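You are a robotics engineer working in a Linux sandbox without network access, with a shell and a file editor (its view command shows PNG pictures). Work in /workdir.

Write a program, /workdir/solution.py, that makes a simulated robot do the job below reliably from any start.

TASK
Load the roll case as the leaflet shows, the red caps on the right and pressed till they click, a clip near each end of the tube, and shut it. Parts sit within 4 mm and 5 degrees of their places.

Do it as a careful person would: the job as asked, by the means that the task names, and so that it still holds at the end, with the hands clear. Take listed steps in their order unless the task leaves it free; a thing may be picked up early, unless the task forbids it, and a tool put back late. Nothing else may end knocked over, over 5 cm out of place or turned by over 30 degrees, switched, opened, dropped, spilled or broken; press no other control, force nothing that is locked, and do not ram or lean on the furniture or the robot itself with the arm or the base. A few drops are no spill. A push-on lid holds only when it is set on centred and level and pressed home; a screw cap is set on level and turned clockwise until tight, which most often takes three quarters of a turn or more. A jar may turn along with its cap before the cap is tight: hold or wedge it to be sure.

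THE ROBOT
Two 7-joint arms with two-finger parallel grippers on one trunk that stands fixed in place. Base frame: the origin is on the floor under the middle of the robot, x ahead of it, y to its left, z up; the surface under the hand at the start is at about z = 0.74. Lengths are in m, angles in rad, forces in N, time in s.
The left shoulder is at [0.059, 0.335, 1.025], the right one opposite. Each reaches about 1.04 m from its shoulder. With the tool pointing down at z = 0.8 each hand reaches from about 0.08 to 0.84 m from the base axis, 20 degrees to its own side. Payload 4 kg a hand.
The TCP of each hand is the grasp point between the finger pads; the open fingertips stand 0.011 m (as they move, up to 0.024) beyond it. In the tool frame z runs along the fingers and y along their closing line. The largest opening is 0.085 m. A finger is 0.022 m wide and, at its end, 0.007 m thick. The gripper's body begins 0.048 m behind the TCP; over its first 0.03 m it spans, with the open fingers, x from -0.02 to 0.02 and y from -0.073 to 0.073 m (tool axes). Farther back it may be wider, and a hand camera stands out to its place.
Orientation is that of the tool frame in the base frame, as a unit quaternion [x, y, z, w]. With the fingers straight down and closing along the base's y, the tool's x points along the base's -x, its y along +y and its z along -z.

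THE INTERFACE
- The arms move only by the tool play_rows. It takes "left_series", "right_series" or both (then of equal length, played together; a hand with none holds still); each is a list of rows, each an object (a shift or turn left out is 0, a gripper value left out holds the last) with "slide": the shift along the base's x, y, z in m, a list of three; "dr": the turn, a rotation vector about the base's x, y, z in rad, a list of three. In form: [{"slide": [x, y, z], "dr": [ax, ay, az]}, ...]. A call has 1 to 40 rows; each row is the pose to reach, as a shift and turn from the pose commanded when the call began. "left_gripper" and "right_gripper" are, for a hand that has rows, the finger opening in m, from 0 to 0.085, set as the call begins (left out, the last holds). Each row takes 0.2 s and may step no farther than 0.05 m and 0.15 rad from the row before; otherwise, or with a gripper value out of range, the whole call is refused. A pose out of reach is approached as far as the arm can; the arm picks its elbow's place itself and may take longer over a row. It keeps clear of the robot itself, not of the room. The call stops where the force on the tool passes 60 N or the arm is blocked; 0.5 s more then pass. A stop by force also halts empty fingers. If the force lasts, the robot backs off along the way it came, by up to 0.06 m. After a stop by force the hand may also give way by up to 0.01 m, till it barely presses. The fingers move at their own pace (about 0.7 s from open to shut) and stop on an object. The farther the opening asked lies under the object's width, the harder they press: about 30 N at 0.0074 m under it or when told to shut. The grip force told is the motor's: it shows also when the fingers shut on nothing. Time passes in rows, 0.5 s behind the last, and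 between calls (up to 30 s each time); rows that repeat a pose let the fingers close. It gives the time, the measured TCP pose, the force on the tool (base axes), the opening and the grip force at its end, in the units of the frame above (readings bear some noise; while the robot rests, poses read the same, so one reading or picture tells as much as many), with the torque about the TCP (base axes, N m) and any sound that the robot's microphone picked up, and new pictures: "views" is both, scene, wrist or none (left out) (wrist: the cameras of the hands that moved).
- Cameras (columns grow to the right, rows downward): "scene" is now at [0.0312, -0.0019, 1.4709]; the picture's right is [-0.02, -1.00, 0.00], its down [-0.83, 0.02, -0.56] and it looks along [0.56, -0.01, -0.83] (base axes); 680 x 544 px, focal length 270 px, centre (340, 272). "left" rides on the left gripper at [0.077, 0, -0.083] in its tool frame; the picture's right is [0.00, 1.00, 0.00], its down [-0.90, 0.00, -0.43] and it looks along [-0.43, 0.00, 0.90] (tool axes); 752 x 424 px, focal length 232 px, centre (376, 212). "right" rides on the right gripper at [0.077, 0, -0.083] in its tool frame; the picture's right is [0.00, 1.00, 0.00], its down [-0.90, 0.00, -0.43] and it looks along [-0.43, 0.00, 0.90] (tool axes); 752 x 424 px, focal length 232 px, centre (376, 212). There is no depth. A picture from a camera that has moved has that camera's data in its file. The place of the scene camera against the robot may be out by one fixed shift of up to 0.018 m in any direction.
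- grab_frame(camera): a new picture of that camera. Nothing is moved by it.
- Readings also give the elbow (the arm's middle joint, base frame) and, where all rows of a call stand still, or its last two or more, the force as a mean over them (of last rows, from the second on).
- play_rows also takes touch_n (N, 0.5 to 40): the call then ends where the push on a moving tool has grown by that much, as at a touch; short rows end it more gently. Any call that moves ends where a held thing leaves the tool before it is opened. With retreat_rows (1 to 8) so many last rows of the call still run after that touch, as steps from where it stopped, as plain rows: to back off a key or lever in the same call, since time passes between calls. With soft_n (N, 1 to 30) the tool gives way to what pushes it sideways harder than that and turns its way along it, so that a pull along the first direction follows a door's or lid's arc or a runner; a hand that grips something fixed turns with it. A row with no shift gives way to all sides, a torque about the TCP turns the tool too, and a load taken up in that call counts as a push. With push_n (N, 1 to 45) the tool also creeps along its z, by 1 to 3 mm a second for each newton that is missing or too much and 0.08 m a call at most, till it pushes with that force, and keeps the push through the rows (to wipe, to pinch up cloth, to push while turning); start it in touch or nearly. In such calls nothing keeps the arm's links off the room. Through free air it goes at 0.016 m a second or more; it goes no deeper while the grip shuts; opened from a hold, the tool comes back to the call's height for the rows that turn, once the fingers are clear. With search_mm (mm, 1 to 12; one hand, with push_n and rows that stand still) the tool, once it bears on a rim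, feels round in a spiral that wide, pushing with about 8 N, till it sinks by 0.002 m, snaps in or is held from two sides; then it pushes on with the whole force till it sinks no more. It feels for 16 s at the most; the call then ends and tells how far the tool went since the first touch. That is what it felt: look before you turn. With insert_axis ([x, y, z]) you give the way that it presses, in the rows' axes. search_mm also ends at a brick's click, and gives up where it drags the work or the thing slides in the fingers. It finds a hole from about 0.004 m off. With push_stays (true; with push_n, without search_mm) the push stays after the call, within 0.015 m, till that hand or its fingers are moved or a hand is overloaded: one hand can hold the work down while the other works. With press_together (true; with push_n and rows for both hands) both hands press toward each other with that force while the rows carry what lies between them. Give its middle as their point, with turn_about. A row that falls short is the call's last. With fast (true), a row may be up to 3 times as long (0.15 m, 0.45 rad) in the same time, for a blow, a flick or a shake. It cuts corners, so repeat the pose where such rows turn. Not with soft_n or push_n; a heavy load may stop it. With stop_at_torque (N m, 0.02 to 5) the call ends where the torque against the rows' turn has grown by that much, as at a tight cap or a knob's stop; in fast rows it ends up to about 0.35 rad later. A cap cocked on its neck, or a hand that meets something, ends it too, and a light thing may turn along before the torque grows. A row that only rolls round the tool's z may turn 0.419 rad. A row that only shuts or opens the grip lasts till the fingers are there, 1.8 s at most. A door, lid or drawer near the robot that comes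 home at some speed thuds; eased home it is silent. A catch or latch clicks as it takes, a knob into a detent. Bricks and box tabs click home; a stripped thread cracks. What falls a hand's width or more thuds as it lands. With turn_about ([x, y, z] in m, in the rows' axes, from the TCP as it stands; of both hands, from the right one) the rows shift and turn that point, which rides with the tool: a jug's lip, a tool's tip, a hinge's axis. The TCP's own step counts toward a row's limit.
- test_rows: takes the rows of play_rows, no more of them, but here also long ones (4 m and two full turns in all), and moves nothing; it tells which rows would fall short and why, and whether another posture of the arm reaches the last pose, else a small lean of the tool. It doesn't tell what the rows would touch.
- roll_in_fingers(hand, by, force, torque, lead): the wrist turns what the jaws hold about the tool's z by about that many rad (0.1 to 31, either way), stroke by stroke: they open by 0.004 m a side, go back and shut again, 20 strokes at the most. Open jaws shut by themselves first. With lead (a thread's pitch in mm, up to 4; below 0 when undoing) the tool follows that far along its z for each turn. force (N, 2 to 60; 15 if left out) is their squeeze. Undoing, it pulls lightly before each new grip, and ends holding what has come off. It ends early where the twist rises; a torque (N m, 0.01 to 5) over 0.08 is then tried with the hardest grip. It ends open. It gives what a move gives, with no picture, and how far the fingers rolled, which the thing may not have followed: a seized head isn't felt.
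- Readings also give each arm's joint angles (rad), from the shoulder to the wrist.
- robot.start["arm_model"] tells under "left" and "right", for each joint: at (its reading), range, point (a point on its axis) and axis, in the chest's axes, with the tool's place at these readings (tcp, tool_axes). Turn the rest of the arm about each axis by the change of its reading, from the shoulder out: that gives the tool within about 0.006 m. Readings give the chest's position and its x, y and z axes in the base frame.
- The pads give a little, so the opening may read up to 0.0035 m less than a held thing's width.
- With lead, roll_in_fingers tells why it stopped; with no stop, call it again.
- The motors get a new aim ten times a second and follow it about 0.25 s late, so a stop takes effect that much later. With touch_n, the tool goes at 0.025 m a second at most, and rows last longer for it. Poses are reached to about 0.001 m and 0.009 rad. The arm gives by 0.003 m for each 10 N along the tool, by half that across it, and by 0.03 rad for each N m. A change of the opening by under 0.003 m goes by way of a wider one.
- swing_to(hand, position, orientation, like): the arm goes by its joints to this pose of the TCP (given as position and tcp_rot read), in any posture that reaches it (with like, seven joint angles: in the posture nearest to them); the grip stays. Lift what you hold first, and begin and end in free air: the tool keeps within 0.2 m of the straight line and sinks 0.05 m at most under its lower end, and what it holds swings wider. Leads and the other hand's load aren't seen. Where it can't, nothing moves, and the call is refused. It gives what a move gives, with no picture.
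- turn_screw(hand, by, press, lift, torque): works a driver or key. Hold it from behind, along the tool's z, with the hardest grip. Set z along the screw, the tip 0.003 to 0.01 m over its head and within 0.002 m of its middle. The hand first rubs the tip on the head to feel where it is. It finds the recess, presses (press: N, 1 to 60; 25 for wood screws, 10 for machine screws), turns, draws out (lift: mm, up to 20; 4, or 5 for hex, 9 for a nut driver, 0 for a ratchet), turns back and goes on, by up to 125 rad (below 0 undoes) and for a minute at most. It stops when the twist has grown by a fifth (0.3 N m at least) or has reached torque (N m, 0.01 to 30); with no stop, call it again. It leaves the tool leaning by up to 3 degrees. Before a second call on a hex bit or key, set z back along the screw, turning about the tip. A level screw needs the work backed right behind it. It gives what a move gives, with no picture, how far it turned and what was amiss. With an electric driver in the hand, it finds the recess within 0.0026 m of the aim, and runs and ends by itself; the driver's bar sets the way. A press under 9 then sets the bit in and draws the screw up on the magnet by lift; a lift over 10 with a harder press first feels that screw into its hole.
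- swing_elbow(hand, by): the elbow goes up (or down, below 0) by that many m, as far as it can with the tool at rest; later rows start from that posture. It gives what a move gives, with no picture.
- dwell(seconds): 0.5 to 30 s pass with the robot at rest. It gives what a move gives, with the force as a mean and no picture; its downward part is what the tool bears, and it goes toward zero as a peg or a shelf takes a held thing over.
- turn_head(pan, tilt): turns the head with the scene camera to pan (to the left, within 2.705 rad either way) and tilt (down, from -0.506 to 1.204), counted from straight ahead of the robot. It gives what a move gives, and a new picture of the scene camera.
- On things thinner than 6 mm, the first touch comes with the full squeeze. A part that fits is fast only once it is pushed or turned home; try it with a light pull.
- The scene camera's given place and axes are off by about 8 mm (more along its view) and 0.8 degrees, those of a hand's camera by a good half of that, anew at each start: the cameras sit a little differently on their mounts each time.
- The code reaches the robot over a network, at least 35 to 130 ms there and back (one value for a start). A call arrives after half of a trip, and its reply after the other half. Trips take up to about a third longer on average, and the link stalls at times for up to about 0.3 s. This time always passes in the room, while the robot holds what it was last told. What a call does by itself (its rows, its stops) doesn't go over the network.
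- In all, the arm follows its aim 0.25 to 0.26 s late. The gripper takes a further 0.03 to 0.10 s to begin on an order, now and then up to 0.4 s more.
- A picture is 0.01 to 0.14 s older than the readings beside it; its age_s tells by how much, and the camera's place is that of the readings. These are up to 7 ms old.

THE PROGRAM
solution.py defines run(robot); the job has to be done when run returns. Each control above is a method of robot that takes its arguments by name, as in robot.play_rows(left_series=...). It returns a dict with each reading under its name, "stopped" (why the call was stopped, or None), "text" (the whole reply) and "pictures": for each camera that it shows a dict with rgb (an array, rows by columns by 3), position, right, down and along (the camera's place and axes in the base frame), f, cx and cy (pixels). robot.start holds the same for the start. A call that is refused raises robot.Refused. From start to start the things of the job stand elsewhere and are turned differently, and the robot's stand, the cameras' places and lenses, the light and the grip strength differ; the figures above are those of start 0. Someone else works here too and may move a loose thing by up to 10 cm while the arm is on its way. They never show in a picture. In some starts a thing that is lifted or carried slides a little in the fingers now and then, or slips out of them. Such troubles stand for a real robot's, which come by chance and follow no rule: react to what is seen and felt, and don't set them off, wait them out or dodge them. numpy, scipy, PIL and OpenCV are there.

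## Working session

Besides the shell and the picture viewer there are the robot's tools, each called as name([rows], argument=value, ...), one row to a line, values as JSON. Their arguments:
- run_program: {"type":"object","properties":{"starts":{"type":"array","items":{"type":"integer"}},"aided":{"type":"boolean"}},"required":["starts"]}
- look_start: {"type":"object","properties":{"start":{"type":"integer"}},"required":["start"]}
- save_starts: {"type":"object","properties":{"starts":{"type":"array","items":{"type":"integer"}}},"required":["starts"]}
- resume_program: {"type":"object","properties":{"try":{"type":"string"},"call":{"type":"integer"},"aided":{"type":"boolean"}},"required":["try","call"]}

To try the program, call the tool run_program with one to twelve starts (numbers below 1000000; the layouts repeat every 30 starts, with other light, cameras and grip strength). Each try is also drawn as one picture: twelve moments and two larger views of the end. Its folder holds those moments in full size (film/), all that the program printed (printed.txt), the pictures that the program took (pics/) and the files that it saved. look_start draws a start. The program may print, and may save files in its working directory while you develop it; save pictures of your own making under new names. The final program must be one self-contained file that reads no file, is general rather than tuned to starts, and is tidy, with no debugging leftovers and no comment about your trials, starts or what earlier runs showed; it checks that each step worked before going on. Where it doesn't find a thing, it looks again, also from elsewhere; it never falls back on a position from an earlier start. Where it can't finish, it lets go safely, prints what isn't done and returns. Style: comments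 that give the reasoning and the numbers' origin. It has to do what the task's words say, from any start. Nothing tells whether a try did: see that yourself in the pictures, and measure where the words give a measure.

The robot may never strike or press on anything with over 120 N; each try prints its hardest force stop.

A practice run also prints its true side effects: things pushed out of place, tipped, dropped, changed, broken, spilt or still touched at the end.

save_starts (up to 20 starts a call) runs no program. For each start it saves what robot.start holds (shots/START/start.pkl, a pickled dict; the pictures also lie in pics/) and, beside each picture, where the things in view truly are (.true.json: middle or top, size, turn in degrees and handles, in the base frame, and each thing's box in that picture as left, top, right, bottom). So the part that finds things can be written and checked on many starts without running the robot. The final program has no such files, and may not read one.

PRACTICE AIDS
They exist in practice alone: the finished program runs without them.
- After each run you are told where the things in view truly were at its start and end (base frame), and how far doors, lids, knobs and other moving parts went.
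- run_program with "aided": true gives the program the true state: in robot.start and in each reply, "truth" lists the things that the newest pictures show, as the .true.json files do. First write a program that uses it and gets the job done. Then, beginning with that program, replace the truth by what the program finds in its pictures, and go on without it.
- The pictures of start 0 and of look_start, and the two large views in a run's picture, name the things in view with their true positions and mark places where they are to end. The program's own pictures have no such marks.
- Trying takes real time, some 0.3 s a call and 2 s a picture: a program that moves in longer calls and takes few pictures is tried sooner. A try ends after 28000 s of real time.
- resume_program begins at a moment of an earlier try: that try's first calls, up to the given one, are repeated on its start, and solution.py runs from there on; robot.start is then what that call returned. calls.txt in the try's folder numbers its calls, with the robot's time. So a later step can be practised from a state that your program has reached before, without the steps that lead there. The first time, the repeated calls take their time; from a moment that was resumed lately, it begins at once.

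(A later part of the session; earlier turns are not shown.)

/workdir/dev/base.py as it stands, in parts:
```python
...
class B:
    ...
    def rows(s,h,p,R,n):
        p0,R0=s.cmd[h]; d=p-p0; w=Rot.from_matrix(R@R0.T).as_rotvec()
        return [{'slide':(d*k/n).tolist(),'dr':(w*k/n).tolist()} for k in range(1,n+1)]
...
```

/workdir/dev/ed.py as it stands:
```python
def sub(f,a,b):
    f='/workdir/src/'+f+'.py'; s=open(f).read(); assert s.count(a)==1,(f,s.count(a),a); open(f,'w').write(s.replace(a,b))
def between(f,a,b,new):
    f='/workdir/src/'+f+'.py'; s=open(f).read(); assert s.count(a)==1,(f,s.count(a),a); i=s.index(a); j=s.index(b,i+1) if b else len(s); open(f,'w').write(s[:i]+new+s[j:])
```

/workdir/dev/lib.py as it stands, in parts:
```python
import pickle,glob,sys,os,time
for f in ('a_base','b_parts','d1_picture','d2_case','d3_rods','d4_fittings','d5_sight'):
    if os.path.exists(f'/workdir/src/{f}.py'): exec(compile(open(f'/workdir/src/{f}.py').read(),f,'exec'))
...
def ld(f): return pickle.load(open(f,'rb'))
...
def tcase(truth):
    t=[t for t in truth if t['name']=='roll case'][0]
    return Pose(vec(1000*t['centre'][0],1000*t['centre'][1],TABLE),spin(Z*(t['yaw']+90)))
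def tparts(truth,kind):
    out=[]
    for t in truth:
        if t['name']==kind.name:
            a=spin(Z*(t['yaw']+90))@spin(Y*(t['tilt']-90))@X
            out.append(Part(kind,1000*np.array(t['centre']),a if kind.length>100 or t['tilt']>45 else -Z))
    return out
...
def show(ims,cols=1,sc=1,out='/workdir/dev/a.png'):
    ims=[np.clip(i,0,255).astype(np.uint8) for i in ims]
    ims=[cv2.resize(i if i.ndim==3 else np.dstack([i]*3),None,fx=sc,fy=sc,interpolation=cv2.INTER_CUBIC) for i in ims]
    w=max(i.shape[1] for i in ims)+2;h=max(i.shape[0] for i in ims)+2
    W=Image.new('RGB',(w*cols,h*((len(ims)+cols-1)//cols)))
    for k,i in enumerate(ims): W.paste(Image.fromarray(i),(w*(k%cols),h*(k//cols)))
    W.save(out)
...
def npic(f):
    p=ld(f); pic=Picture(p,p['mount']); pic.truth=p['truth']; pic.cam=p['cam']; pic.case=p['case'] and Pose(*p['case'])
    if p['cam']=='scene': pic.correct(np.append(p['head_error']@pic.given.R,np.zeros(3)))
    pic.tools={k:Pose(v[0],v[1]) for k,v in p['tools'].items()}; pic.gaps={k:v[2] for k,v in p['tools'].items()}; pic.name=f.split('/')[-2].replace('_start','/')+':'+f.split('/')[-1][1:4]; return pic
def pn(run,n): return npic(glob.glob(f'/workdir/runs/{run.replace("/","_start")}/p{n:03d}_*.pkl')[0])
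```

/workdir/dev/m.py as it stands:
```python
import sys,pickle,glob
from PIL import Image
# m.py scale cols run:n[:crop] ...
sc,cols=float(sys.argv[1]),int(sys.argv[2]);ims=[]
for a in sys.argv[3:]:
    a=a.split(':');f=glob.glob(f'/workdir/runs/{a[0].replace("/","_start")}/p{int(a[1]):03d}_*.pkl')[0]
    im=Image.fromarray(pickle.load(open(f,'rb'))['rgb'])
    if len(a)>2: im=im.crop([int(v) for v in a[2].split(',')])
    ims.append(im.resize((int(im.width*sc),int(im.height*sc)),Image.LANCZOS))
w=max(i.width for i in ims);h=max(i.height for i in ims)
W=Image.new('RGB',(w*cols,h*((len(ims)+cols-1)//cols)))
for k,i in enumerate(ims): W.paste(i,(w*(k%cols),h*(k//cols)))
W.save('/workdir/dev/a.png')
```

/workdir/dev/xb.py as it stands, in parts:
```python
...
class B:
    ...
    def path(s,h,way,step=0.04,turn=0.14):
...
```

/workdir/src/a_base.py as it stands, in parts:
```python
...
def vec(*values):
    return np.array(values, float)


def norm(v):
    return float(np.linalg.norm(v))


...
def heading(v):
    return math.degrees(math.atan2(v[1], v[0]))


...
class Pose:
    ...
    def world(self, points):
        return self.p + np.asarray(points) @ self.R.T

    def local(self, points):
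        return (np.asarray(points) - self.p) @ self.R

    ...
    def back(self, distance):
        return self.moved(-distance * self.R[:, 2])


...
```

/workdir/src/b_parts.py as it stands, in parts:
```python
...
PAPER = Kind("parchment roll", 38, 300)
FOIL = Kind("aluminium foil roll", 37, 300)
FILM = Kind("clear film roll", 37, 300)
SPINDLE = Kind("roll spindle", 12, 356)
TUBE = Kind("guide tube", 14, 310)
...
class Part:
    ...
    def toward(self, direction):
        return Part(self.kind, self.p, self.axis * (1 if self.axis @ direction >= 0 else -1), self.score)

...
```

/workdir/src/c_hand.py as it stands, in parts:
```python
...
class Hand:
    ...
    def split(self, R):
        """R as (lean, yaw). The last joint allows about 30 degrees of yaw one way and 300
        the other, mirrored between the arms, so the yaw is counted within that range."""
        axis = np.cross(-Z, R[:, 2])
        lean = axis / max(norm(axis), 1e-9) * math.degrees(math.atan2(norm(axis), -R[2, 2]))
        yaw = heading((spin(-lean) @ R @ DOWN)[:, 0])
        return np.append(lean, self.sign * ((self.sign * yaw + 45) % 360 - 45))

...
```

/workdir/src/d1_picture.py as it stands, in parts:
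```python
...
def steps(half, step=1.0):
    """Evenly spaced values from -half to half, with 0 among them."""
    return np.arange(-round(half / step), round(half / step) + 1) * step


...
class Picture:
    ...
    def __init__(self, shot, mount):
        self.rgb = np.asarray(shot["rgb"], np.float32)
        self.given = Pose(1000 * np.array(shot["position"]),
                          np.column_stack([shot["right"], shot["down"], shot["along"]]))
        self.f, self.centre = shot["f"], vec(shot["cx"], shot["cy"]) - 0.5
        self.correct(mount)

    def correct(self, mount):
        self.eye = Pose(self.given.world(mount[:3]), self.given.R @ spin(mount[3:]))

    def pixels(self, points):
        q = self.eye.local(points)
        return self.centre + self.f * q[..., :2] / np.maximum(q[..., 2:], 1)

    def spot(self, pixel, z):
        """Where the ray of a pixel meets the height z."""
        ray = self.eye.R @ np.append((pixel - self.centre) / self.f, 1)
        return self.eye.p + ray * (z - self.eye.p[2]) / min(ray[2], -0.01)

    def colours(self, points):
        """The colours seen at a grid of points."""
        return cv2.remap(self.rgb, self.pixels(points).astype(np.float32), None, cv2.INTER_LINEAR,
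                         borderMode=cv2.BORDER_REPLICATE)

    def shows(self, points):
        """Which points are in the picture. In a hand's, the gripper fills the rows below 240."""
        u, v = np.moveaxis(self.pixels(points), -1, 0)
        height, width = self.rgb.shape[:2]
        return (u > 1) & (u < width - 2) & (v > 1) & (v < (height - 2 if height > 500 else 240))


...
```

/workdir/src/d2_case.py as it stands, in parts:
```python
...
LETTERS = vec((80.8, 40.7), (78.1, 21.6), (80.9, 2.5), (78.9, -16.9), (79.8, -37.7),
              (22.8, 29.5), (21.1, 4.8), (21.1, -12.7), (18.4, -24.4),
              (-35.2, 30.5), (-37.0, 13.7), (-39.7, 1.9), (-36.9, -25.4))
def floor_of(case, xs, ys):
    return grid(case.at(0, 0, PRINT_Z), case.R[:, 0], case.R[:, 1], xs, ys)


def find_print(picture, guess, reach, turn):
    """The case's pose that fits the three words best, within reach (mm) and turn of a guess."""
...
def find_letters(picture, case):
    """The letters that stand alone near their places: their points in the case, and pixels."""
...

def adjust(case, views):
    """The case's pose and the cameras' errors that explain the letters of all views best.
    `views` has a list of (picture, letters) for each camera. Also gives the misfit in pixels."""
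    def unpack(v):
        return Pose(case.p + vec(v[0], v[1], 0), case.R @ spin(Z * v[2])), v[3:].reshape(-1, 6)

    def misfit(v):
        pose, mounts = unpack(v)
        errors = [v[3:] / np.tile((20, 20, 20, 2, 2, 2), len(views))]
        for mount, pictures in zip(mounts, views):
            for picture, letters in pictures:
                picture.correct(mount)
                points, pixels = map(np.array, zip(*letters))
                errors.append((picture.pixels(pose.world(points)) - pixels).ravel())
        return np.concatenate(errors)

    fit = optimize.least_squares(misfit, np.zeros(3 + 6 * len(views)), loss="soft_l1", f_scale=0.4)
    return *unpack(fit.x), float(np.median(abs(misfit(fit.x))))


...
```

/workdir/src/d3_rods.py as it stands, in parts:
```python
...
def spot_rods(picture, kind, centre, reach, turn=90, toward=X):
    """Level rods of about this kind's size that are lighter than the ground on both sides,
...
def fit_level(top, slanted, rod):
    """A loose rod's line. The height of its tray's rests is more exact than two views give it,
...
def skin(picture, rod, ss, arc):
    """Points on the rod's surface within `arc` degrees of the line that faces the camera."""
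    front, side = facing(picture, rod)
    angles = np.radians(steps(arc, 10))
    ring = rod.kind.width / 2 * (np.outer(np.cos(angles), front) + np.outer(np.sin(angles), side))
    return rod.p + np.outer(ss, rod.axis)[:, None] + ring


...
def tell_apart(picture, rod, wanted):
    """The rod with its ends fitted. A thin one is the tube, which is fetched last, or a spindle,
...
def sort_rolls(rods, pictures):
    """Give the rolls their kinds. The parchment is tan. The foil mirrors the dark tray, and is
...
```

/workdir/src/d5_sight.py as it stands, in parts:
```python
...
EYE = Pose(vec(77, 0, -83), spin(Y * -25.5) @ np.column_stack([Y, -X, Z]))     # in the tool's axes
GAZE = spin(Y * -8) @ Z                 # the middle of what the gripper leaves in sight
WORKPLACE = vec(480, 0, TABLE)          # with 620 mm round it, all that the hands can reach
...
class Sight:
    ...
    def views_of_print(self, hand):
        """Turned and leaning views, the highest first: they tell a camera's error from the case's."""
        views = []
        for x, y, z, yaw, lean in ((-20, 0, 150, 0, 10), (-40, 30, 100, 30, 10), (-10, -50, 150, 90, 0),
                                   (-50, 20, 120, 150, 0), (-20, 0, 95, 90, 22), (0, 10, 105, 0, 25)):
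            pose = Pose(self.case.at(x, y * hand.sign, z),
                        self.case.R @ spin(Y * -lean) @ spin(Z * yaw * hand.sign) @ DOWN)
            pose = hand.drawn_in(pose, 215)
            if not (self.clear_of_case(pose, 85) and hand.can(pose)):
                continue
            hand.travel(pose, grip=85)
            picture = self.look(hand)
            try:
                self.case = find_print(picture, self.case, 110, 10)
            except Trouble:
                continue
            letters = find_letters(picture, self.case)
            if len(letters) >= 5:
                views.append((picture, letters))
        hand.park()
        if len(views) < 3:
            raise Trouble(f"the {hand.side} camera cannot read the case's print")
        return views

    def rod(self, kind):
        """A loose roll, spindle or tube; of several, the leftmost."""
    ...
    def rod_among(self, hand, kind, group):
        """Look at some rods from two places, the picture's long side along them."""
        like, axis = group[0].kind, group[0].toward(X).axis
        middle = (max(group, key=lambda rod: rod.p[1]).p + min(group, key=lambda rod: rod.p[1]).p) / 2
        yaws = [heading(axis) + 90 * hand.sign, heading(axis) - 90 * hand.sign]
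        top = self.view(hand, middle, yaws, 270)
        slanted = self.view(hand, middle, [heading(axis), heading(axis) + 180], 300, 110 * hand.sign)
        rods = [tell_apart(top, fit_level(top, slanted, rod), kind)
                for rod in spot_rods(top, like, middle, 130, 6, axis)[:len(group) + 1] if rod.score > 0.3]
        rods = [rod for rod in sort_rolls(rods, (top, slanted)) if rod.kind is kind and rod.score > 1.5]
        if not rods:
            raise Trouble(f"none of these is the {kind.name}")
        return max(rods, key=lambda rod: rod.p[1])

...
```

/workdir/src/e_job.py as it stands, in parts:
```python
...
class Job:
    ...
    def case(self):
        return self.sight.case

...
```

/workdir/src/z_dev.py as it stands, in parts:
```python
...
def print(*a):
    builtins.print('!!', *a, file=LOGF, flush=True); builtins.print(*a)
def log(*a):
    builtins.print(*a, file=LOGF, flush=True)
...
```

View /workdir/dev/a.png

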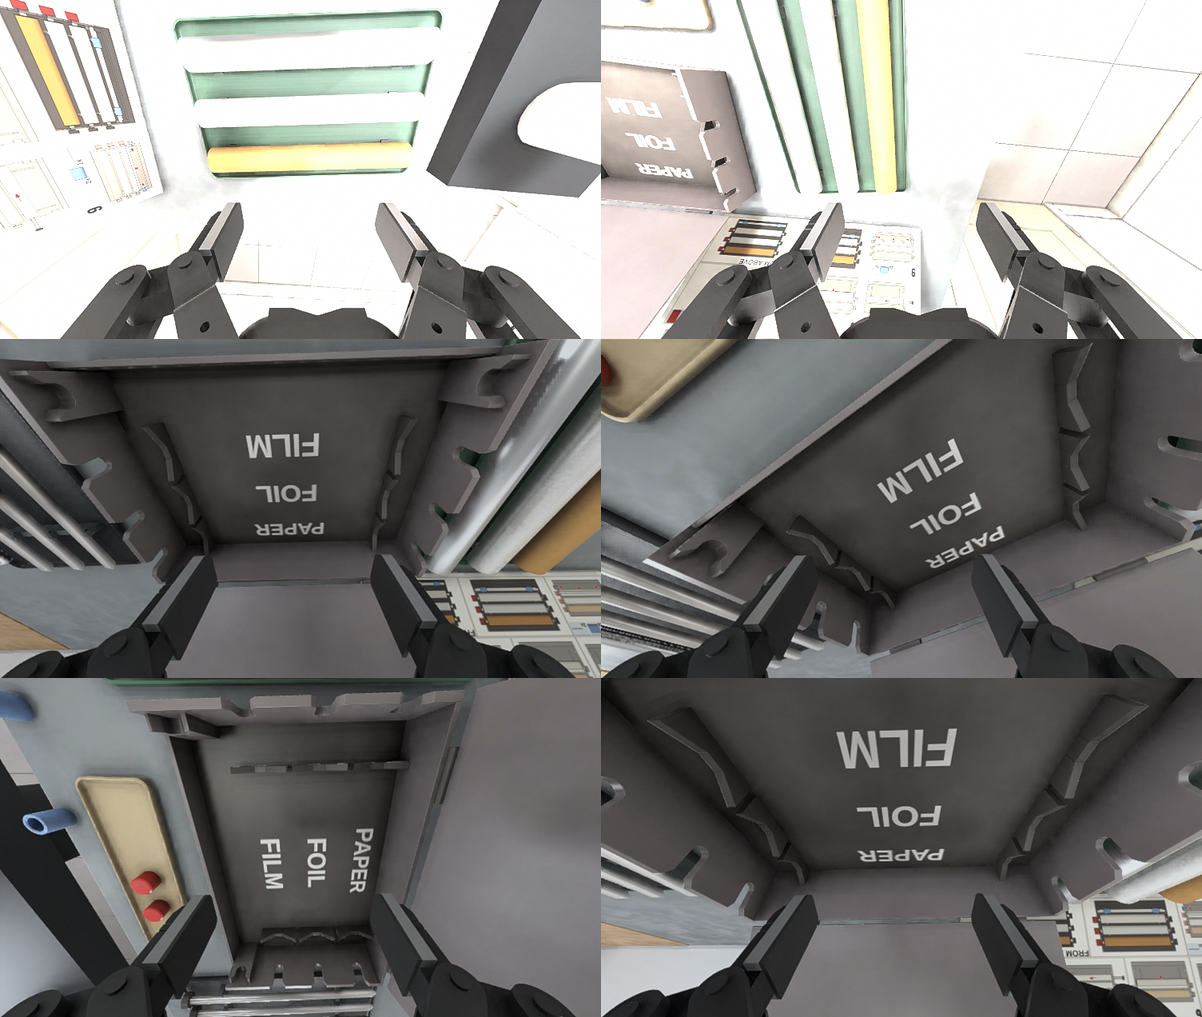

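```bash
cd /workdir; python - <<'E'
exec(open('/workdir/dev/lib.py').read())
ims=[]
for n in (3,4,5,6,7):
    p=pn('038/107',n); t=tcase(p.truth)
    print(n,'guess err',t.local(p.case.p),end=' ')
    try: c=find_print(p,p.case,110,10)
    except Trouble as e: print(e); continue
    L=find_letters(p,c); print('fit',t.local(c.p),round(heading((t.R.T@c.R)[:,0]),1),len(L))
    xs, ys = steps(100, 0.5), steps(64, 0.5)
    grey = p.colours(floor_of(c, xs, ys)).mean(2)
    strokes = cv2.morphologyEx(grey, cv2.MORPH_TOPHAT, np.ones((25, 25), np.uint8))
    brightest = np.maximum(cv2.dilate(cv2.blur(strokes, (3, 3)), np.ones((31, 31), np.uint8)), 40)
    m=(strokes > brightest / 2).astype(np.uint8); _, _, stats, middles = cv2.connectedComponentsWithStats(m)
    print([(int(s[2]),int(s[3]),round(float(np.min(np.hypot(*(LETTERS-[xs[0]+r/2,ys[0]+cc/2]).T))),1)) for s,(cc,r) in zip(stats[1:],middles[1:]) if s[4]>100])
    ims.append(m*255)
show(ims,5,0.8)
E
```

```text
3 guess err [ 6.02 12.    0.  ] fit [ 1.95 -4.13  0.  ] -2.0 5
[(37, 52, 6.5), (39, 51, 6.4), (12, 50, 6.3), (53, 52, 6.3), (37, 52, 2.6), (51, 51, 1.6), (40, 50, 2.7), (13, 50, 1.7), (37, 45, 4.3), (42, 45, 3.3), (37, 46, 3.9), (36, 45, 3.3), (41, 45, 4.8)]
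4 guess err [ 1.95 -4.13  0.  ] fit [4.5  2.27 0.  ] -2.0 4
[(13, 51, 8.4), (38, 52, 8.2), (54, 53, 9.5), (40, 51, 9.1), (38, 52, 2.9), (52, 52, 3.5), (40, 52, 5.7), (14, 51, 4.4), (43, 46, 2.0), (36, 46, 2.7), (37, 46, 3.2), (37, 46, 4.9), (41, 46, 6.7)]
5 guess err [4.5  2.27 0.  ] fit [-2.73 -2.65  0.  ] -0.0 5
[(53, 51, 6.9), (39, 52, 6.2), (13, 51, 5.8), (39, 51, 5.9), (39, 50, 3.4), (13, 50, 2.5), (51, 51, 1.8), (38, 50, 1.8), (40, 44, 4.0), (37, 44, 3.1), (36, 44, 2.5), (42, 44, 2.5), (35, 44, 3.5)]
6 guess err [-2.73 -2.65  0.  ] fit [2.6  7.44 0.  ] -2.0 1
[(38, 53, 6.7), (40, 51, 6.6), (12, 51, 6.5), (54, 52, 6.5), (51, 52, 1.0), (38, 51, 2.8), (39, 51, 2.3), (13, 50, 1.2), (67, 56, 10.1), (48, 57, 8.9), (41, 44, 5.4), (50, 55, 6.3)]
7 guess err [2.6  7.44 0.  ] fit [ 1.16 -2.01  0.  ] -0.0 4
[(53, 52, 9.4), (39, 51, 8.6), (12, 51, 8.4), (38, 51, 8.4), (39, 51, 5.7), (12, 51, 4.6), (52, 52, 3.3), (38, 51, 2.5), (40, 46, 7.1), (37, 46, 5.5), (38, 46, 3.7), (43, 45, 2.5), (37, 46, 3.0)]
```

View /workdir/dev/a.png

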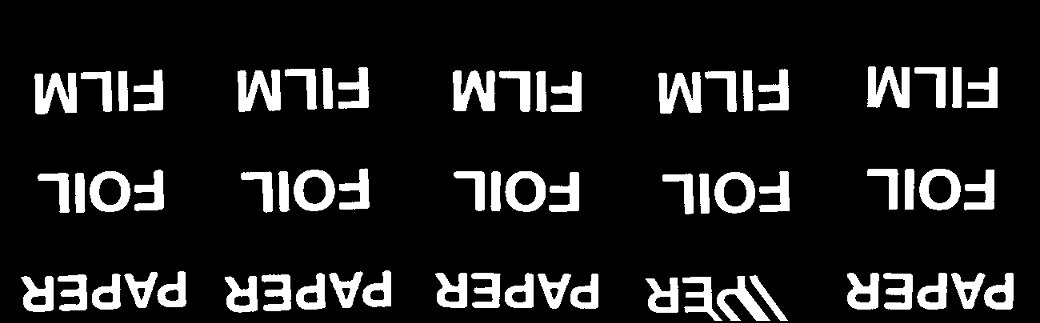

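```bash
cd /workdir; python - <<'E'
exec(open('/workdir/dev/lib.py').read())
import re
M={}
for f in sorted(glob.glob('/workdir/runs/03*_start*/log.txt')):
    for l in open(f):
        if l.startswith('SEE case'):
            a=re.findall(r'\[(.*?)\]',l); M[f.split('_start')[1].split('/')[0]]=[[float(v) for v in a[k].split()] for k in (-3,-2)]; break
m=np.array(list(M.values())).reshape(-1,6); print(len(m),m.std(0),m.min(0),m.max(0))
B={}
for d in sorted(glob.glob('/workdir/runs/03*_start*')):
    s=d.split('_start')[1]; o=[]
    for c in ('left','right'):
        fs=sorted(glob.glob(d+f'/p*_{c}_viewsofprint.pkl'))
        if fs: im=ld(fs[0])['rgb']; o.append(float(np.median(im[330:420,30:130])))
    if len(o)==2: B[s]=o
print(sorted([(round(v[k]),s,'lr'[k]) for s,v in B.items() for k in (0,1)])[-12:]); print(np.percentile([x for v in B.values() for x in v],[0,10,50,90,100]))
E
```

```text
94 [2.95 2.82 5.55 0.36 0.35 0.3 ] [ -7.4  -5.2 -15.1  -0.9  -0.8  -0.7] [ 8.4  7.  12.4  1.3  1.   0.7]
[(175, '92', 'l'), (177, '79', 'l'), (182, '80', 'l'), (182, '99', 'r'), (192, '108', 'l'), (195, '75', 'l'), (203, '64', 'l'), (223, '104', 'r'), (227, '93', 'l'), (253, '104', 'l'), (254, '103', 'l'), (254, '77', 'r')]
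[ 37.   81.  144.5 180.5 254. ]
```

save_starts(starts=[200,201,202,203,204,205,206,207,208,209,210,211,212,213,214,215,216,217,218,103])

```text
shots/200: start.pkl, pics/000_scene.true.json, pics/000_right.true.json, pics/000_left.true.json
shots/201: start.pkl, pics/000_scene.true.json, pics/000_right.true.json, pics/000_left.true.json
shots/202: start.pkl, pics/000_scene.true.json, pics/000_right.true.json, pics/000_left.true.json
shots/203: start.pkl, pics/000_scene.true.json, pics/000_right.true.json, pics/000_left.true.json
shots/204: start.pkl, pics/000_scene.true.json, pics/000_right.true.json, pics/000_left.true.json
shots/205: start.pkl, pics/000_scene.true.json, pics/000_right.true.json, pics/000_left.true.json
shots/206: start.pkl, pics/000_scene.true.json, pics/000_right.true.json, pics/000_left.true.json
shots/207: start.pkl, pics/000_scene.true.json, pics/000_right.true.json, pics/000_left.true.json
shots/208: start.pkl, pics/000_scene.true.json, pics/000_right.true.json, pics/000_left.true.json
shots/209: start.pkl, pics/000_scene.true.json, pics/000_right.true.json, pics/000_left.true.json
shots/210: start.pkl, pics/000_scene.true.json, pics/000_right.true.json, pics/000_left.true.json
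shots/211: start.pkl, pics/000_scene.true.json, pics/000_right.true.json, pics/000_left.true.json
shots/212: start.pkl, pics/000_scene.true.json, pics/000_right.true.json, pics/000_left.true.json
shots/213: start.pkl, pics/000_scene.true.json, pics/000_right.true.json, pics/000_left.true.json
shots/214: start.pkl, pics/000_scene.true.json, pics/000_right.true.json, pics/000_left.true.json
shots/215: start.pkl, pics/000_scene.true.json, pics/000_right.true.json, pics/000_left.true.json
shots/216: start.pkl, pics/000_scene.true.json, pics/000_right.true.json, pics/000_left.true.json
shots/217: start.pkl, pics/000_scene.true.json, pics/000_right.true.json, pics/000_left.true.json
shots/218: start.pkl, pics/000_scene.true.json, pics/000_right.true.json, pics/000_left.true.json
shots/103: start.pkl, pics/000_scene.true.json, pics/000_right.true.json, pics/000_left.true.json
```

```bash
cd /workdir; python - <<'E'
exec(open('/workdir/dev/lib.py').read())
ims=[];rows=[]
for s in [103]+list(range(200,219))+list(range(30)):
    P=ld(f'/workdir/shots/{s}/start.pkl')['pictures']; o=[]
    for c in ('scene','left','right'):
        im=P[c]['rgb']; g=im[:240] if c!='scene' else im
        o.append((int(g.mean()),int(100*(g.min(2)>245).mean())))
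    rows.append((s,o))
for r in rows[:20]: print(r)
print(np.percentile([r[1][0][0] for r in rows],[0,10,50,90,100]),np.percentile([r[1][k][0] for r in rows for k in (1,2)],[0,10,50,90,100]))
P=ld('/workdir/shots/103/start.pkl')['pictures']
show([P['left']['rgb'],P['right']['rgb'],P['scene']['rgb'][:424],pn('038/103',8).rgb],2,0.7)
E
```

```text
(103, [(128, 0), (187, 15), (122, 0)])
(200, [(116, 0), (112, 0), (112, 0)])
(201, [(130, 0), (126, 0), (108, 0)])
(202, [(108, 0), (102, 0), (123, 0)])
(203, [(90, 0), (99, 0), (92, 0)])
(204, [(123, 0), (121, 0), (117, 0)])
(205, [(117, 0), (110, 0), (106, 0)])
(206, [(178, 26), (110, 0), (130, 0)])
(207, [(109, 0), (117, 1), (95, 0)])
(208, [(125, 0), (100, 0), (114, 1)])
(209, [(109, 0), (118, 1), (108, 0)])
(210, [(132, 0), (112, 0), (124, 0)])
(211, [(114, 0), (110, 0), (96, 0)])
(212, [(141, 0), (143, 3), (122, 0)])
(213, [(126, 0), (137, 2), (124, 0)])
(214, [(120, 0), (116, 0), (115, 0)])
(215, [(106, 0), (87, 0), (109, 0)])
(216, [(103, 0), (96, 0), (114, 0)])
(217, [(127, 0), (122, 0), (136, 2)])
(218, [(112, 0), (119, 0), (117, 0)])
[ 90.  105.9 120.5 135.1 178. ] [ 87.   99.9 114.  132.  187. ]
```

View /workdir/dev/a.png

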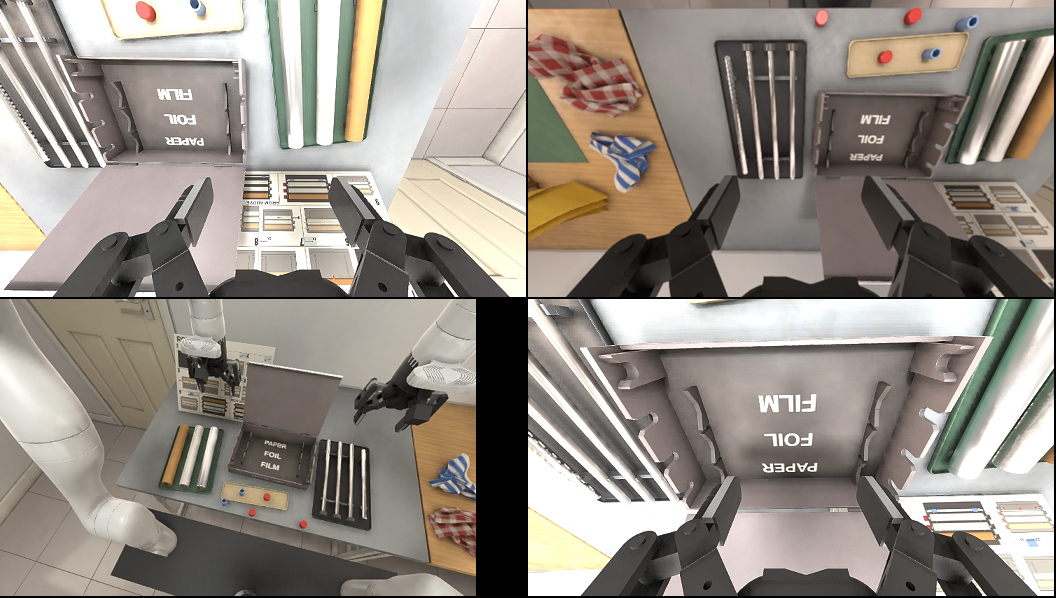

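```bash
cd /workdir; python - <<'E'
exec(open('/workdir/dev/lib.py').read())
for r,c in (('038_start103','left'),('036_start77','right'),('038_start104','left'),('037_start92','left')):
    o=[]
    for f in sorted(glob.glob(f'/workdir/runs/{r}/p*_{c}_*.pkl'))[:26]:
        im=ld(f)['rgb']; o.append(f"{f.split('_')[-1][:4]}:{im.mean():.0f}/{100*(im[:240].min(2)>245).mean():.0f}/{np.median(im[400:420,330:420]):.0f}")
    print(r,c,' '.join(o))
W={}
for d in sorted(glob.glob('/workdir/runs/03*_start*')):
    for c in ('left','right','scene'):
        fs=sorted(glob.glob(d+f'/p*_{c}_'+('rod.pkl' if c=='scene' else 'rodamong.pkl')))
        if fs: im=ld(fs[0])['rgb']; W[d.split('_start')[1]+c[0]]=round(100*float((im[:240 if c!='scene' else 544].min(2)>245).mean()))
print(len(W),sorted(W.items(),key=lambda x:-x[1])[:16])
E
```

```text
038_start103 left view:160/16/67 view:169/31/70 view:159/24/78 view:150/13/66 view:148/5/59 roda:206/51/86 roda:214/63/80 roda:202/45/80 roda:208/53/74 roda:198/50/73 roda:192/48/97 roda:190/41/80 roda:178/25/98 roda:196/42/73 roda:210/58/76 roda:195/43/76 roda:178/30/90 roda:180/27/67 roda:199/40/76 roda:198/44/77 roda:211/58/77 roda:198/43/77 roda:209/56/75 roda:185/34/69 roda:182/35/95 roda:200/45/78
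036_start77 right view:164/14/85 view:151/11/67 view:162/19/97 view:143/14/69 view:144/7/62 held:151/11/40 roda:184/21/82 roda:190/21/127 held:150/12/41 laid:173/13/84 held:153/12/34 roda:189/34/87 roda:192/24/132 held:155/13/44 laid:161/13/93 held:157/14/35 roda:192/36/86 roda:181/7/123 held:158/14/43 laid:167/13/99 fitt:159/4/64 fitt:169/26/75 conf:184/16/52 fitt:164/8/69 fitt:168/24/75 conf:168/26/69
038_start104 left view:126/3/45 view:139/4/67 view:148/1/105 view:126/1/65 view:124/3/46 roda:176/16/94 roda:169/7/60 conf:155/11/52 roda:176/16/94 roda:156/4/54 conf:150/10/50 conf:147/9/66 roda:167/10/87 roda:167/7/59 conf:149/12/54 conf:147/10/65 roda:164/10/86 roda:170/6/60 conf:156/9/52 conf:145/11/61
037_start92 left view:107/0/42 view:110/1/55 view:103/0/68 view:108/0/47 view:105/2/38 roda:150/6/69 roda:155/4/58 conf:128/2/46 conf:125/2/50 roda:146/3/69 roda:142/1/52 conf:116/0/41 conf:115/0/45 roda:137/0/64 roda:155/4/58 conf:127/2/46 conf:123/0/49 held:131/1/22 fitt:139/0/56 fitt:124/7/64 conf:114/3/58 held:134/1/24 held:128/0/22 fitt:105/0/59 fitt:119/6/63 conf:115/3/59
139 [('103l', 51), ('77r', 21), ('99l', 18), ('104l', 16), ('74l', 14), ('82l', 13), ('84r', 9), ('93r', 8), ('90l', 7), ('69l', 7), ('105l', 7), ('71l', 6), ('78l', 6), ('92l', 6), ('80l', 5), ('91r', 5)]
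```

```bash
cd /workdir; cat > dev/t35.py <<'E'
exec(open('/workdir/dev/lib.py').read())
from multiprocessing import Pool
def one(d):
    out=[]
    fs=sorted(glob.glob(d+'/p*.pkl'))
    for i,f in enumerate(fs[:-2]):
        if f.endswith('scene_rod.pkl') and fs[i+1].endswith('rodamong.pkl') and fs[i+2].endswith('rodamong.pkl'):
            sc,top,sl=[npic(g) for g in fs[i:i+3]]
            T=[q for k in (PAPER,FOIL,FILM) for q in tparts(sc.truth+top.truth,k)[:1] if q.p[2]<770]
            if len(T)<3 or top.cam!='left' or not top.shows(T[1].p): continue
            axis=T[0].toward(X).axis; mid=np.mean([q.p for q in T],0); mid[2]=762
            found=spot_rods(top,FOIL,mid,130,6,axis)[:4]
            rough=spot_rods(sc,FOIL,WORKPLACE+Z*22,620,30)
            for q in T:
                r=min(found,key=lambda r:norm(np.cross(r.p-q.p,q.axis))); s0=r.score
                r=tell_apart(top,fit_level(top,sl,r),q.kind); g=min(rough,key=lambda r:norm(r.p-q.p))
                col=[p.colours(skin(p,rr,steps(110,4),a)).mean((0,1)) for p,rr,a in ((top,r,70),(sl,r,70),(sc,r,50),(sc,g,50))]
                out.append((d.split('_start')[1],q.kind.name[:4],s0,r.score,r.p-q.p,np.array(col),g.score))
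            break
    return out
with Pool(2) as P: R=[x for o in P.map(one,sorted(glob.glob('/workdir/runs/03[4-8]_start*'))) for x in o]
pickle.dump(R,open('/workdir/dev/rolls.pkl','wb'))
for r in R:
    if r[0] in('103','99'): print(r[:4],r[4],r[5].round().tolist(),round(r[6],2))
for k in ('parc','alum','clea'):
    v=[r for r in R if r[1]==k]; C=np.array([r[5] for r in v]); ratio=C[...,2]/C[...,0]
    print(k,len(v),'spot',np.percentile([r[2] for r in v],[0,5]),'end',np.percentile([r[3] for r in v],[0,5]),'err',abs(np.array([r[4] for r in v])).max(0),'b/r',ratio.min(0),ratio.max(0))
F=np.array([r[5] for r in R if r[1]=='alum']); L=np.array([r[5] for r in R if r[1]=='clea']); q=L[...,0]/F[...,0]; print('film/foil',q.min(0),np.median(q,0))
E
python dev/t35.py
```

```text
('99', 'parc', np.float32(0.62197524), np.float32(3.5329807)) [ 0.44 -0.07 -1.  ] [[244.0, 204.0, 136.0], [254.0, 215.0, 146.0], [195.0, 148.0, 96.0], [200.0, 152.0, 97.0]] 0.69
('99', 'alum', np.float32(0.5519882), np.float32(4.120148)) [ 0.92 -0.84  0.  ] [[225.0, 223.0, 217.0], [218.0, 216.0, 209.0], [216.0, 214.0, 211.0], [231.0, 229.0, 227.0]] 0.67
('99', 'clea', np.float32(0.5591151), np.float32(4.611511)) [ 0.72 -0.36  0.  ] [[251.0, 250.0, 247.0], [243.0, 240.0, 236.0], [227.0, 221.0, 214.0], [236.0, 230.0, 224.0]] 0.69
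('103', 'parc', np.float32(0.40343684), np.float32(1.6494111)) [-0.98  1.73 -1.  ] [[254.0, 248.0, 188.0], [254.0, 253.0, 202.0], [182.0, 137.0, 84.0], [179.0, 135.0, 82.0]] 0.63
('103', 'alum', np.float32(0.33334348), np.float32(0.55120856)) [1.36 0.28 0.  ] [[249.0, 249.0, 248.0], [248.0, 249.0, 246.0], [211.0, 204.0, 192.0], [219.0, 212.0, 199.0]] 0.68
('103', 'clea', np.float32(0.3069515), np.float32(0.53962016)) [-1.61 -0.07  0.  ] [[254.0, 255.0, 254.0], [253.0, 253.0, 250.0], [208.0, 199.0, 183.0], [211.0, 201.0, 186.0]] 0.69
parc 42 spot [0.4  0.61] end [1.65 2.66] err [1.79 2.43 1.  ] b/r [0.44 0.44 0.42 0.42] [0.74 0.8  0.54 0.54]
alum 42 spot [0.33 0.49] end [0.55 2.68] err [2.06 4.34 0.  ] b/r [0.91 0.9  0.86 0.86] [1.05 1.05 1.09 1.09]
clea 42 spot [0.31 0.57] end [0.54 4.41] err [2.36 1.05 0.  ] b/r [0.86 0.86 0.83 0.82] [1.04 1.01 1.04 1.04]
film/foil [1.02 1.02 0.88 0.87] [1.18 1.16 1.05 1.04]
```

```bash
cd /workdir; python - <<'E'
import sys; sys.path.insert(0,'/workdir/dev')
from ed import *
sub('d1_picture','''        self.rgb = np.asarray(shot["rgb"], np.float32)
''','''        rgb = np.asarray(shot["rgb"], np.float32) / 255
        # An overexposed picture is toned down toward a mean of 0.55, which brings its colours back.
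        self.rgb = 255 * rgb ** max(1, math.log(0.55) / math.log(np.clip(rgb.mean(), 0.1, 0.9)))
''')
sub('d2_case','''def adjust(case, views):''','''def read_print(picture, guess):
    """The case's pose and the letters in a picture of a camera whose error is not yet known.
    Along its view that may be 20 mm, which makes the print a tenth too large or too small."""
    best = guess, []
    for depth in (0, -10, 10, -20, 20, -30, 30):
        picture.correct(vec(0, 0, depth, 0, 0, 0))
        try:
            case = find_print(picture, guess, 110, 10)
        except Trouble:
            continue
        best = max(best, (case, find_letters(picture, case)), key=lambda found: len(found[1]))
    return best


def adjust(case, views):''')
sub('d5_sight','''            try:
                self.case = find_print(picture, self.case, 110, 10)
            except Trouble:
                continue
            letters = find_letters(picture, self.case)
''','''            self.case, letters = read_print(picture, self.case)
''')
E
python dev/t35.py; cat > dev/t36.py <<'E'
exec(open('/workdir/dev/lib.py').read())
from multiprocessing import Pool
def one(d):
    V={'right':[],'left':[]}; t0=time.time(); n=[]
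    fs=sorted(glob.glob(d+'/p*.pkl'))
    for f in fs[2:]:
        if not f.endswith('viewsofprint.pkl'): break
        p=npic(f); c,L=read_print(p,p.case); n.append(len(L))
        if len(L)>=5: V[p.cam].append((p,L)); case=c
    t=tcase(ld(fs[0])['truth']); views=[v for v in V.values() if v]
    c,m,e=adjust(case,views)
    return d[-12:],n,t.local(c.p),round(heading((t.R.T@c.R)[:,0]),1),m[:,2],round(e,2),round(time.time()-t0)
with Pool(2) as P: R=P.map(one,sorted(glob.glob('/workdir/runs/03[6-8]_start*')))
for r in R:
    if min(r[1])<8 or r[5]>0.3 or abs(r[4]).max()>12 or abs(r[2]).max()>1.2: print(*r)
print(np.percentile([r[5] for r in R],[50,100]),R[0][-1])
E
python dev/t36.py
```

```text
('99', 'parc', np.float32(0.74976385), np.float32(3.9396923)) [ 0.46 -0.14 -1.  ] [[239.0, 185.0, 103.0], [254.0, 202.0, 120.0], [189.0, 140.0, 86.0], [195.0, 143.0, 87.0]] 0.73
('99', 'alum', np.float32(0.6860484), np.float32(4.7673573)) [ 0.91 -0.89  0.  ] [[215.0, 211.0, 205.0], [208.0, 205.0, 197.0], [212.0, 210.0, 207.0], [229.0, 227.0, 224.0]] 0.71
('99', 'clea', np.float32(0.69316274), np.float32(5.333403)) [ 0.71 -0.29  0.  ] [[250.0, 249.0, 245.0], [239.0, 236.0, 230.0], [225.0, 218.0, 210.0], [234.0, 228.0, 221.0]] 0.73
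('103', 'parc', np.float32(0.73526996), np.float32(2.6231368)) [-0.98  1.48 -1.  ] [[252.0, 237.0, 115.0], [253.0, 251.0, 121.0], [182.0, 137.0, 83.0], [179.0, 135.0, 82.0]] 0.63
('103', 'alum', np.float32(0.63493323), np.float32(0.6271595)) [0.47 0.16 0.  ] [[240.0, 241.0, 238.0], [238.0, 241.0, 232.0], [211.0, 204.0, 192.0], [219.0, 212.0, 199.0]] 0.68
('103', 'clea', np.float32(0.62187403), np.float32(0.8572663)) [-1.59 -0.07  0.  ] [[253.0, 254.0, 253.0], [250.0, 250.0, 241.0], [208.0, 199.0, 183.0], [211.0, 201.0, 186.0]] 0.69
parc 42 spot [0.61 0.63] end [2.57 2.66] err [1.79 2.43 1.  ] b/r [0.34 0.41 0.42 0.42] [0.56 0.57 0.54 0.54]
alum 42 spot [0.48 0.52] end [0.63 2.68] err [2.07 4.34 0.  ] b/r [0.88 0.88 0.86 0.86] [1.05 1.05 1.09 1.09]
clea 42 spot [0.6  0.61] end [0.86 4.41] err [2.36 1.05 0.  ] b/r [0.86 0.86 0.83 0.82] [1.04 1.01 1.04 1.04]
film/foil [1.05 1.04 0.88 0.87] [1.19 1.17 1.05 1.04]
/036_start77 [13, 8, 3, 9, 11, 12, 12, 12, 11, 13] [0.28 0.51 0.  ] -0.6 [-15.08 -13.04] 0.17 8
/037_start94 [13, 13, 13, 10, 13, 13, 12, 13, 11, 13] [-0.43 -0.09  0.  ] 0.3 [ 5.19 12.41] 0.16 9
/037_start96 [13, 11, 13, 11, 13, 13, 13, 13, 11, 13] [ 48.05 -55.99   0.  ] 6.9 [-2.37  4.44] 0.33 8
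038_start103 [13, 13, 13, 11, 13, 13, 10, 9, 0, 13] [0.57 0.53 0.  ] -0.2 [ 5.51 -0.24] 0.12 8
038_start105 [13, 13, 8, 0, 13, 13, 13, 13, 0, 13] [0.32 0.73 0.  ] 0.5 [ 4.33 -1.99] 0.1 8
038_start107 [13, 13, 13, 9, 13] [-0.84  1.03  0.  ] -0.6 [16.62] 0.13 4
038_start109 [13, 13, 13, 10, 13, 13, 12, 13, 7, 13] [-0.89 -0.6   0.  ] -0.6 [1.85 1.39] 0.2 8
[0.17 0.33] 8
```

```bash
cd /workdir; cat > dev/t37.py <<'E'
exec(open('/workdir/dev/lib.py').read())
from multiprocessing import Pool
def one(d):
    out=[]; fs=sorted(glob.glob(d+'/p*.pkl'))
    for i,f in enumerate(fs[:-2]):
        if f.endswith('scene_rod.pkl') and fs[i+1].endswith('rodamong.pkl') and fs[i+2].endswith('rodamong.pkl'):
            sc,top,sl=[npic(g) for g in fs[i:i+3]]
            mid=top.spot(top.pixels(top.tools[top.cam].world(EYE.p+GAZE*270)),762)
            T=[q for k in (PAPER,FOIL,FILM,SPINDLE,TUBE) for q in tparts(top.truth,k) if q.p[2]<772 and norm(q.p-mid)<170]
            if not T: continue
            thick=min(T,key=lambda q:norm(q.p-mid)).kind.width>20; T=[q for q in T if (q.kind.width>20)==thick]
            like=FOIL if thick else SPINDLE; mid[2]=762 if thick else 764
            for r in spot_rods(top,like,mid,130,6,T[0].toward(X).axis)[:len(T)+1]:
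                if r.score<0.3: continue
                q=min(T,key=lambda q:norm(np.cross(r.p-q.p,q.axis))); real=norm(np.cross(r.p-q.p,q.axis))<10
                s=fit_level(top,sl,r); e=tell_apart(top,s,TUBE if q.kind is TUBE else SPINDLE)
                out.append((top.name,thick,real,float(r.score),float(s.score),float(e.score),(s.p-q.p)@q.axis,(e.p-q.p)@q.axis,norm(np.cross(e.p-q.p,q.axis)),e.kind is q.kind or thick))
    return out
with Pool(2) as P: R=[x for o in P.map(one,sorted(glob.glob('/workdir/runs/03[7-8]_start*'))) for x in o]
for th in (True,False):
    for real in (True,False):
        v=[r for r in R if r[1]==th and r[2]==real]
        if v: a=np.array([r[3:9] for r in v]); print(th,real,len(v),'\n',np.percentile(a,[0,5,50,95,100],axis=0))
for r in R:
    if (not r[2] and r[5]>1.5) or r[2] and (abs(r[7])>4 or r[8]>3 or not r[9]): print(r[:3],np.round(r[3:],1))
E
python dev/t37.py | head -70; python dev/m.py 0.7 2 038/105:6 038/105:11 038/103:11
```

```text
True True 177 
 [[ 0.47  3.24  0.45 -9.94 -2.98  0.02]
 [ 0.55  3.52  0.78 -5.74 -1.65  0.06]
 [ 0.65  4.77  3.8   8.19  0.05  0.67]
 [ 0.77  5.47  5.39 11.1   1.74  2.04]
 [ 0.82  5.48  5.61 13.87  2.31  4.28]]
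False True 208 
 [[  0.35   4.61   2.49 -21.09  -5.38   0.  ]
 [  0.45   4.95   3.38 -19.08  -4.3    0.03]
 [  0.55   5.36   4.44   7.52  -1.66   0.57]
 [  0.65   5.47   6.05  16.91   0.85   1.75]
 [  0.74   5.48   6.73  22.24   1.58   3.14]]
('037/91:023', False, True) [ 0.6  5.5  4.   9.5 -4.6  0.4  1. ]
('037/91:023', False, True) [ 0.6  5.5  4.1  9.7 -5.1  0.7  1. ]
('037/91:023', False, True) [ 0.6  5.5  4.5 10.9 -4.6  1.2  1. ]
('037/91:041', False, True) [ 0.6  5.4  4.5  9.5 -4.9  0.1  1. ]
('037/91:041', False, True) [ 0.6  5.5  4.5  9.7 -5.1  0.5  1. ]
('037/95:053', False, True) [0.5 5.2 5.3 3.2 0.1 3.1 1. ]
('038/108:028', False, True) [ 0.6  5.2  3.7 10.4 -5.   1.3  1. ]
('038/108:028', False, True) [ 0.6  5.4  4.3 10.4 -5.   1.2  1. ]
('038/108:028', False, True) [ 0.6  5.3  4.3  0.4 -5.2  1.3  1. ]
('038/108:043', False, True) [ 0.6  5.4  4.4  9.2 -5.   1.5  1. ]
('038/108:043', False, True) [ 0.6  5.4  4.4  9.2 -5.4  1.4  1. ]
('038/108:063', False, True) [ 0.6  5.3  4.3  9.8 -5.1  0.8  1. ]
('038/109:016', True, True) [ 0.5  3.7  2.7  8.7 -0.8  4.3  1. ]
```

View /workdir/dev/a.png

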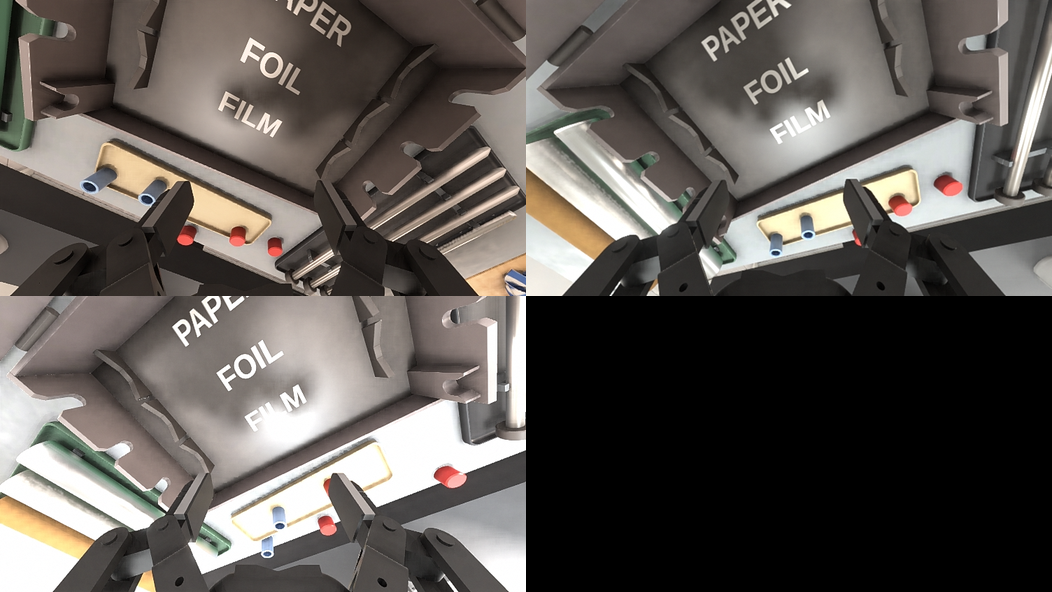

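```bash
cd /workdir; python - <<'E'
import sys; sys.path.insert(0,'/workdir/dev')
from ed import *
sub('d5_sight','''        rods = [rod for rod in sort_rolls(rods, (top, slanted)) if rod.kind is kind and rod.score > 1.5]
''','''        least = 0.3 if kind.width > 20 else 1.5     # in glare, a white roll's ends hardly show against the table
        rods = [rod for rod in sort_rolls(rods, (top, slanted)) if rod.kind is kind and rod.score > least]
''')
E
grep -n 'SEE fitting\|!!\|STEP press\|pic .* fittingnear' runs/038_start104/log.txt | cut -c1-140; grep 'SEE fitting' runs/038_start10[01256]/log.txt runs/038_start109/log.txt| grep -v '\[-0. -0. -1.\]' | cut -c5-170
```

```text
88:!! DROP 37 from 70
93:!! the left hand has lost what it held
575:STEP press_cap 79.0 # 567
582:  pic 66 right fittingnear
585:  pic 67 right fittingnear
586:SEE fitting spindle cap [ 338.7 -101.4  751.5] [-0. -0. -1.] err [-1.3 -0.4  1.5] 1.14
596:!! DROP 26 from 20
601:!! the right hand has lost what it held
621:STEP press_cap 79.0 # 608
631:  pic 71 right fittingnear
634:  pic 72 right fittingnear
635:SEE fitting spindle cap [345.8 -91.6 751.2] [-0. -0. -1.] err [-0.2  0.4  1.2] 1.19
678:STEP press_cap 21.0 # 663
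687:  pic 77 right fittingnear
690:  pic 78 right fittingnear
691:SEE fitting spindle cap [407.9 -35.7 755.2] [-0. -0. -1.] err [-1.1  0.3  1.2] 1.11
702:!! DROP 26 from 70
707:!! the right hand has lost what it held
723:STEP press_cap 21.0 # 703
731:  pic 82 right fittingnear
734:  pic 83 right fittingnear
735:SEE fitting spindle cap [416.6 -22.1 760. ] [0.6 0.8 0. ] err [-1.4 -0.1  3. ] 1.03
817:!! the cap did not click
841:STEP press_cap 21.0 # 816
850:  pic 88 right fittingnear
853:  pic 89 right fittingnear
854:SEE fitting spindle cap [414.1 -18.8 758.9] [0.6 0.8 0. ] err [-0.9  0.2  1.9] 1.01
929:!! the cap did not click
952:STEP press_cap 21.0 # 922
960:  pic 94 right fittingnear
963:  pic 95 right fittingnear
964:SEE fitting spindle cap [412.3 -17.7 760.1] [0.6 0.8 0. ] err [-1.7  0.3  3.1] 0.97
980:!! the fingers met something above the spindle cap
993:!! Not done: cap the spindle of the aluminium foil roll; cap the spindle of the clear film roll; put the clips on the tube and lay it in
```

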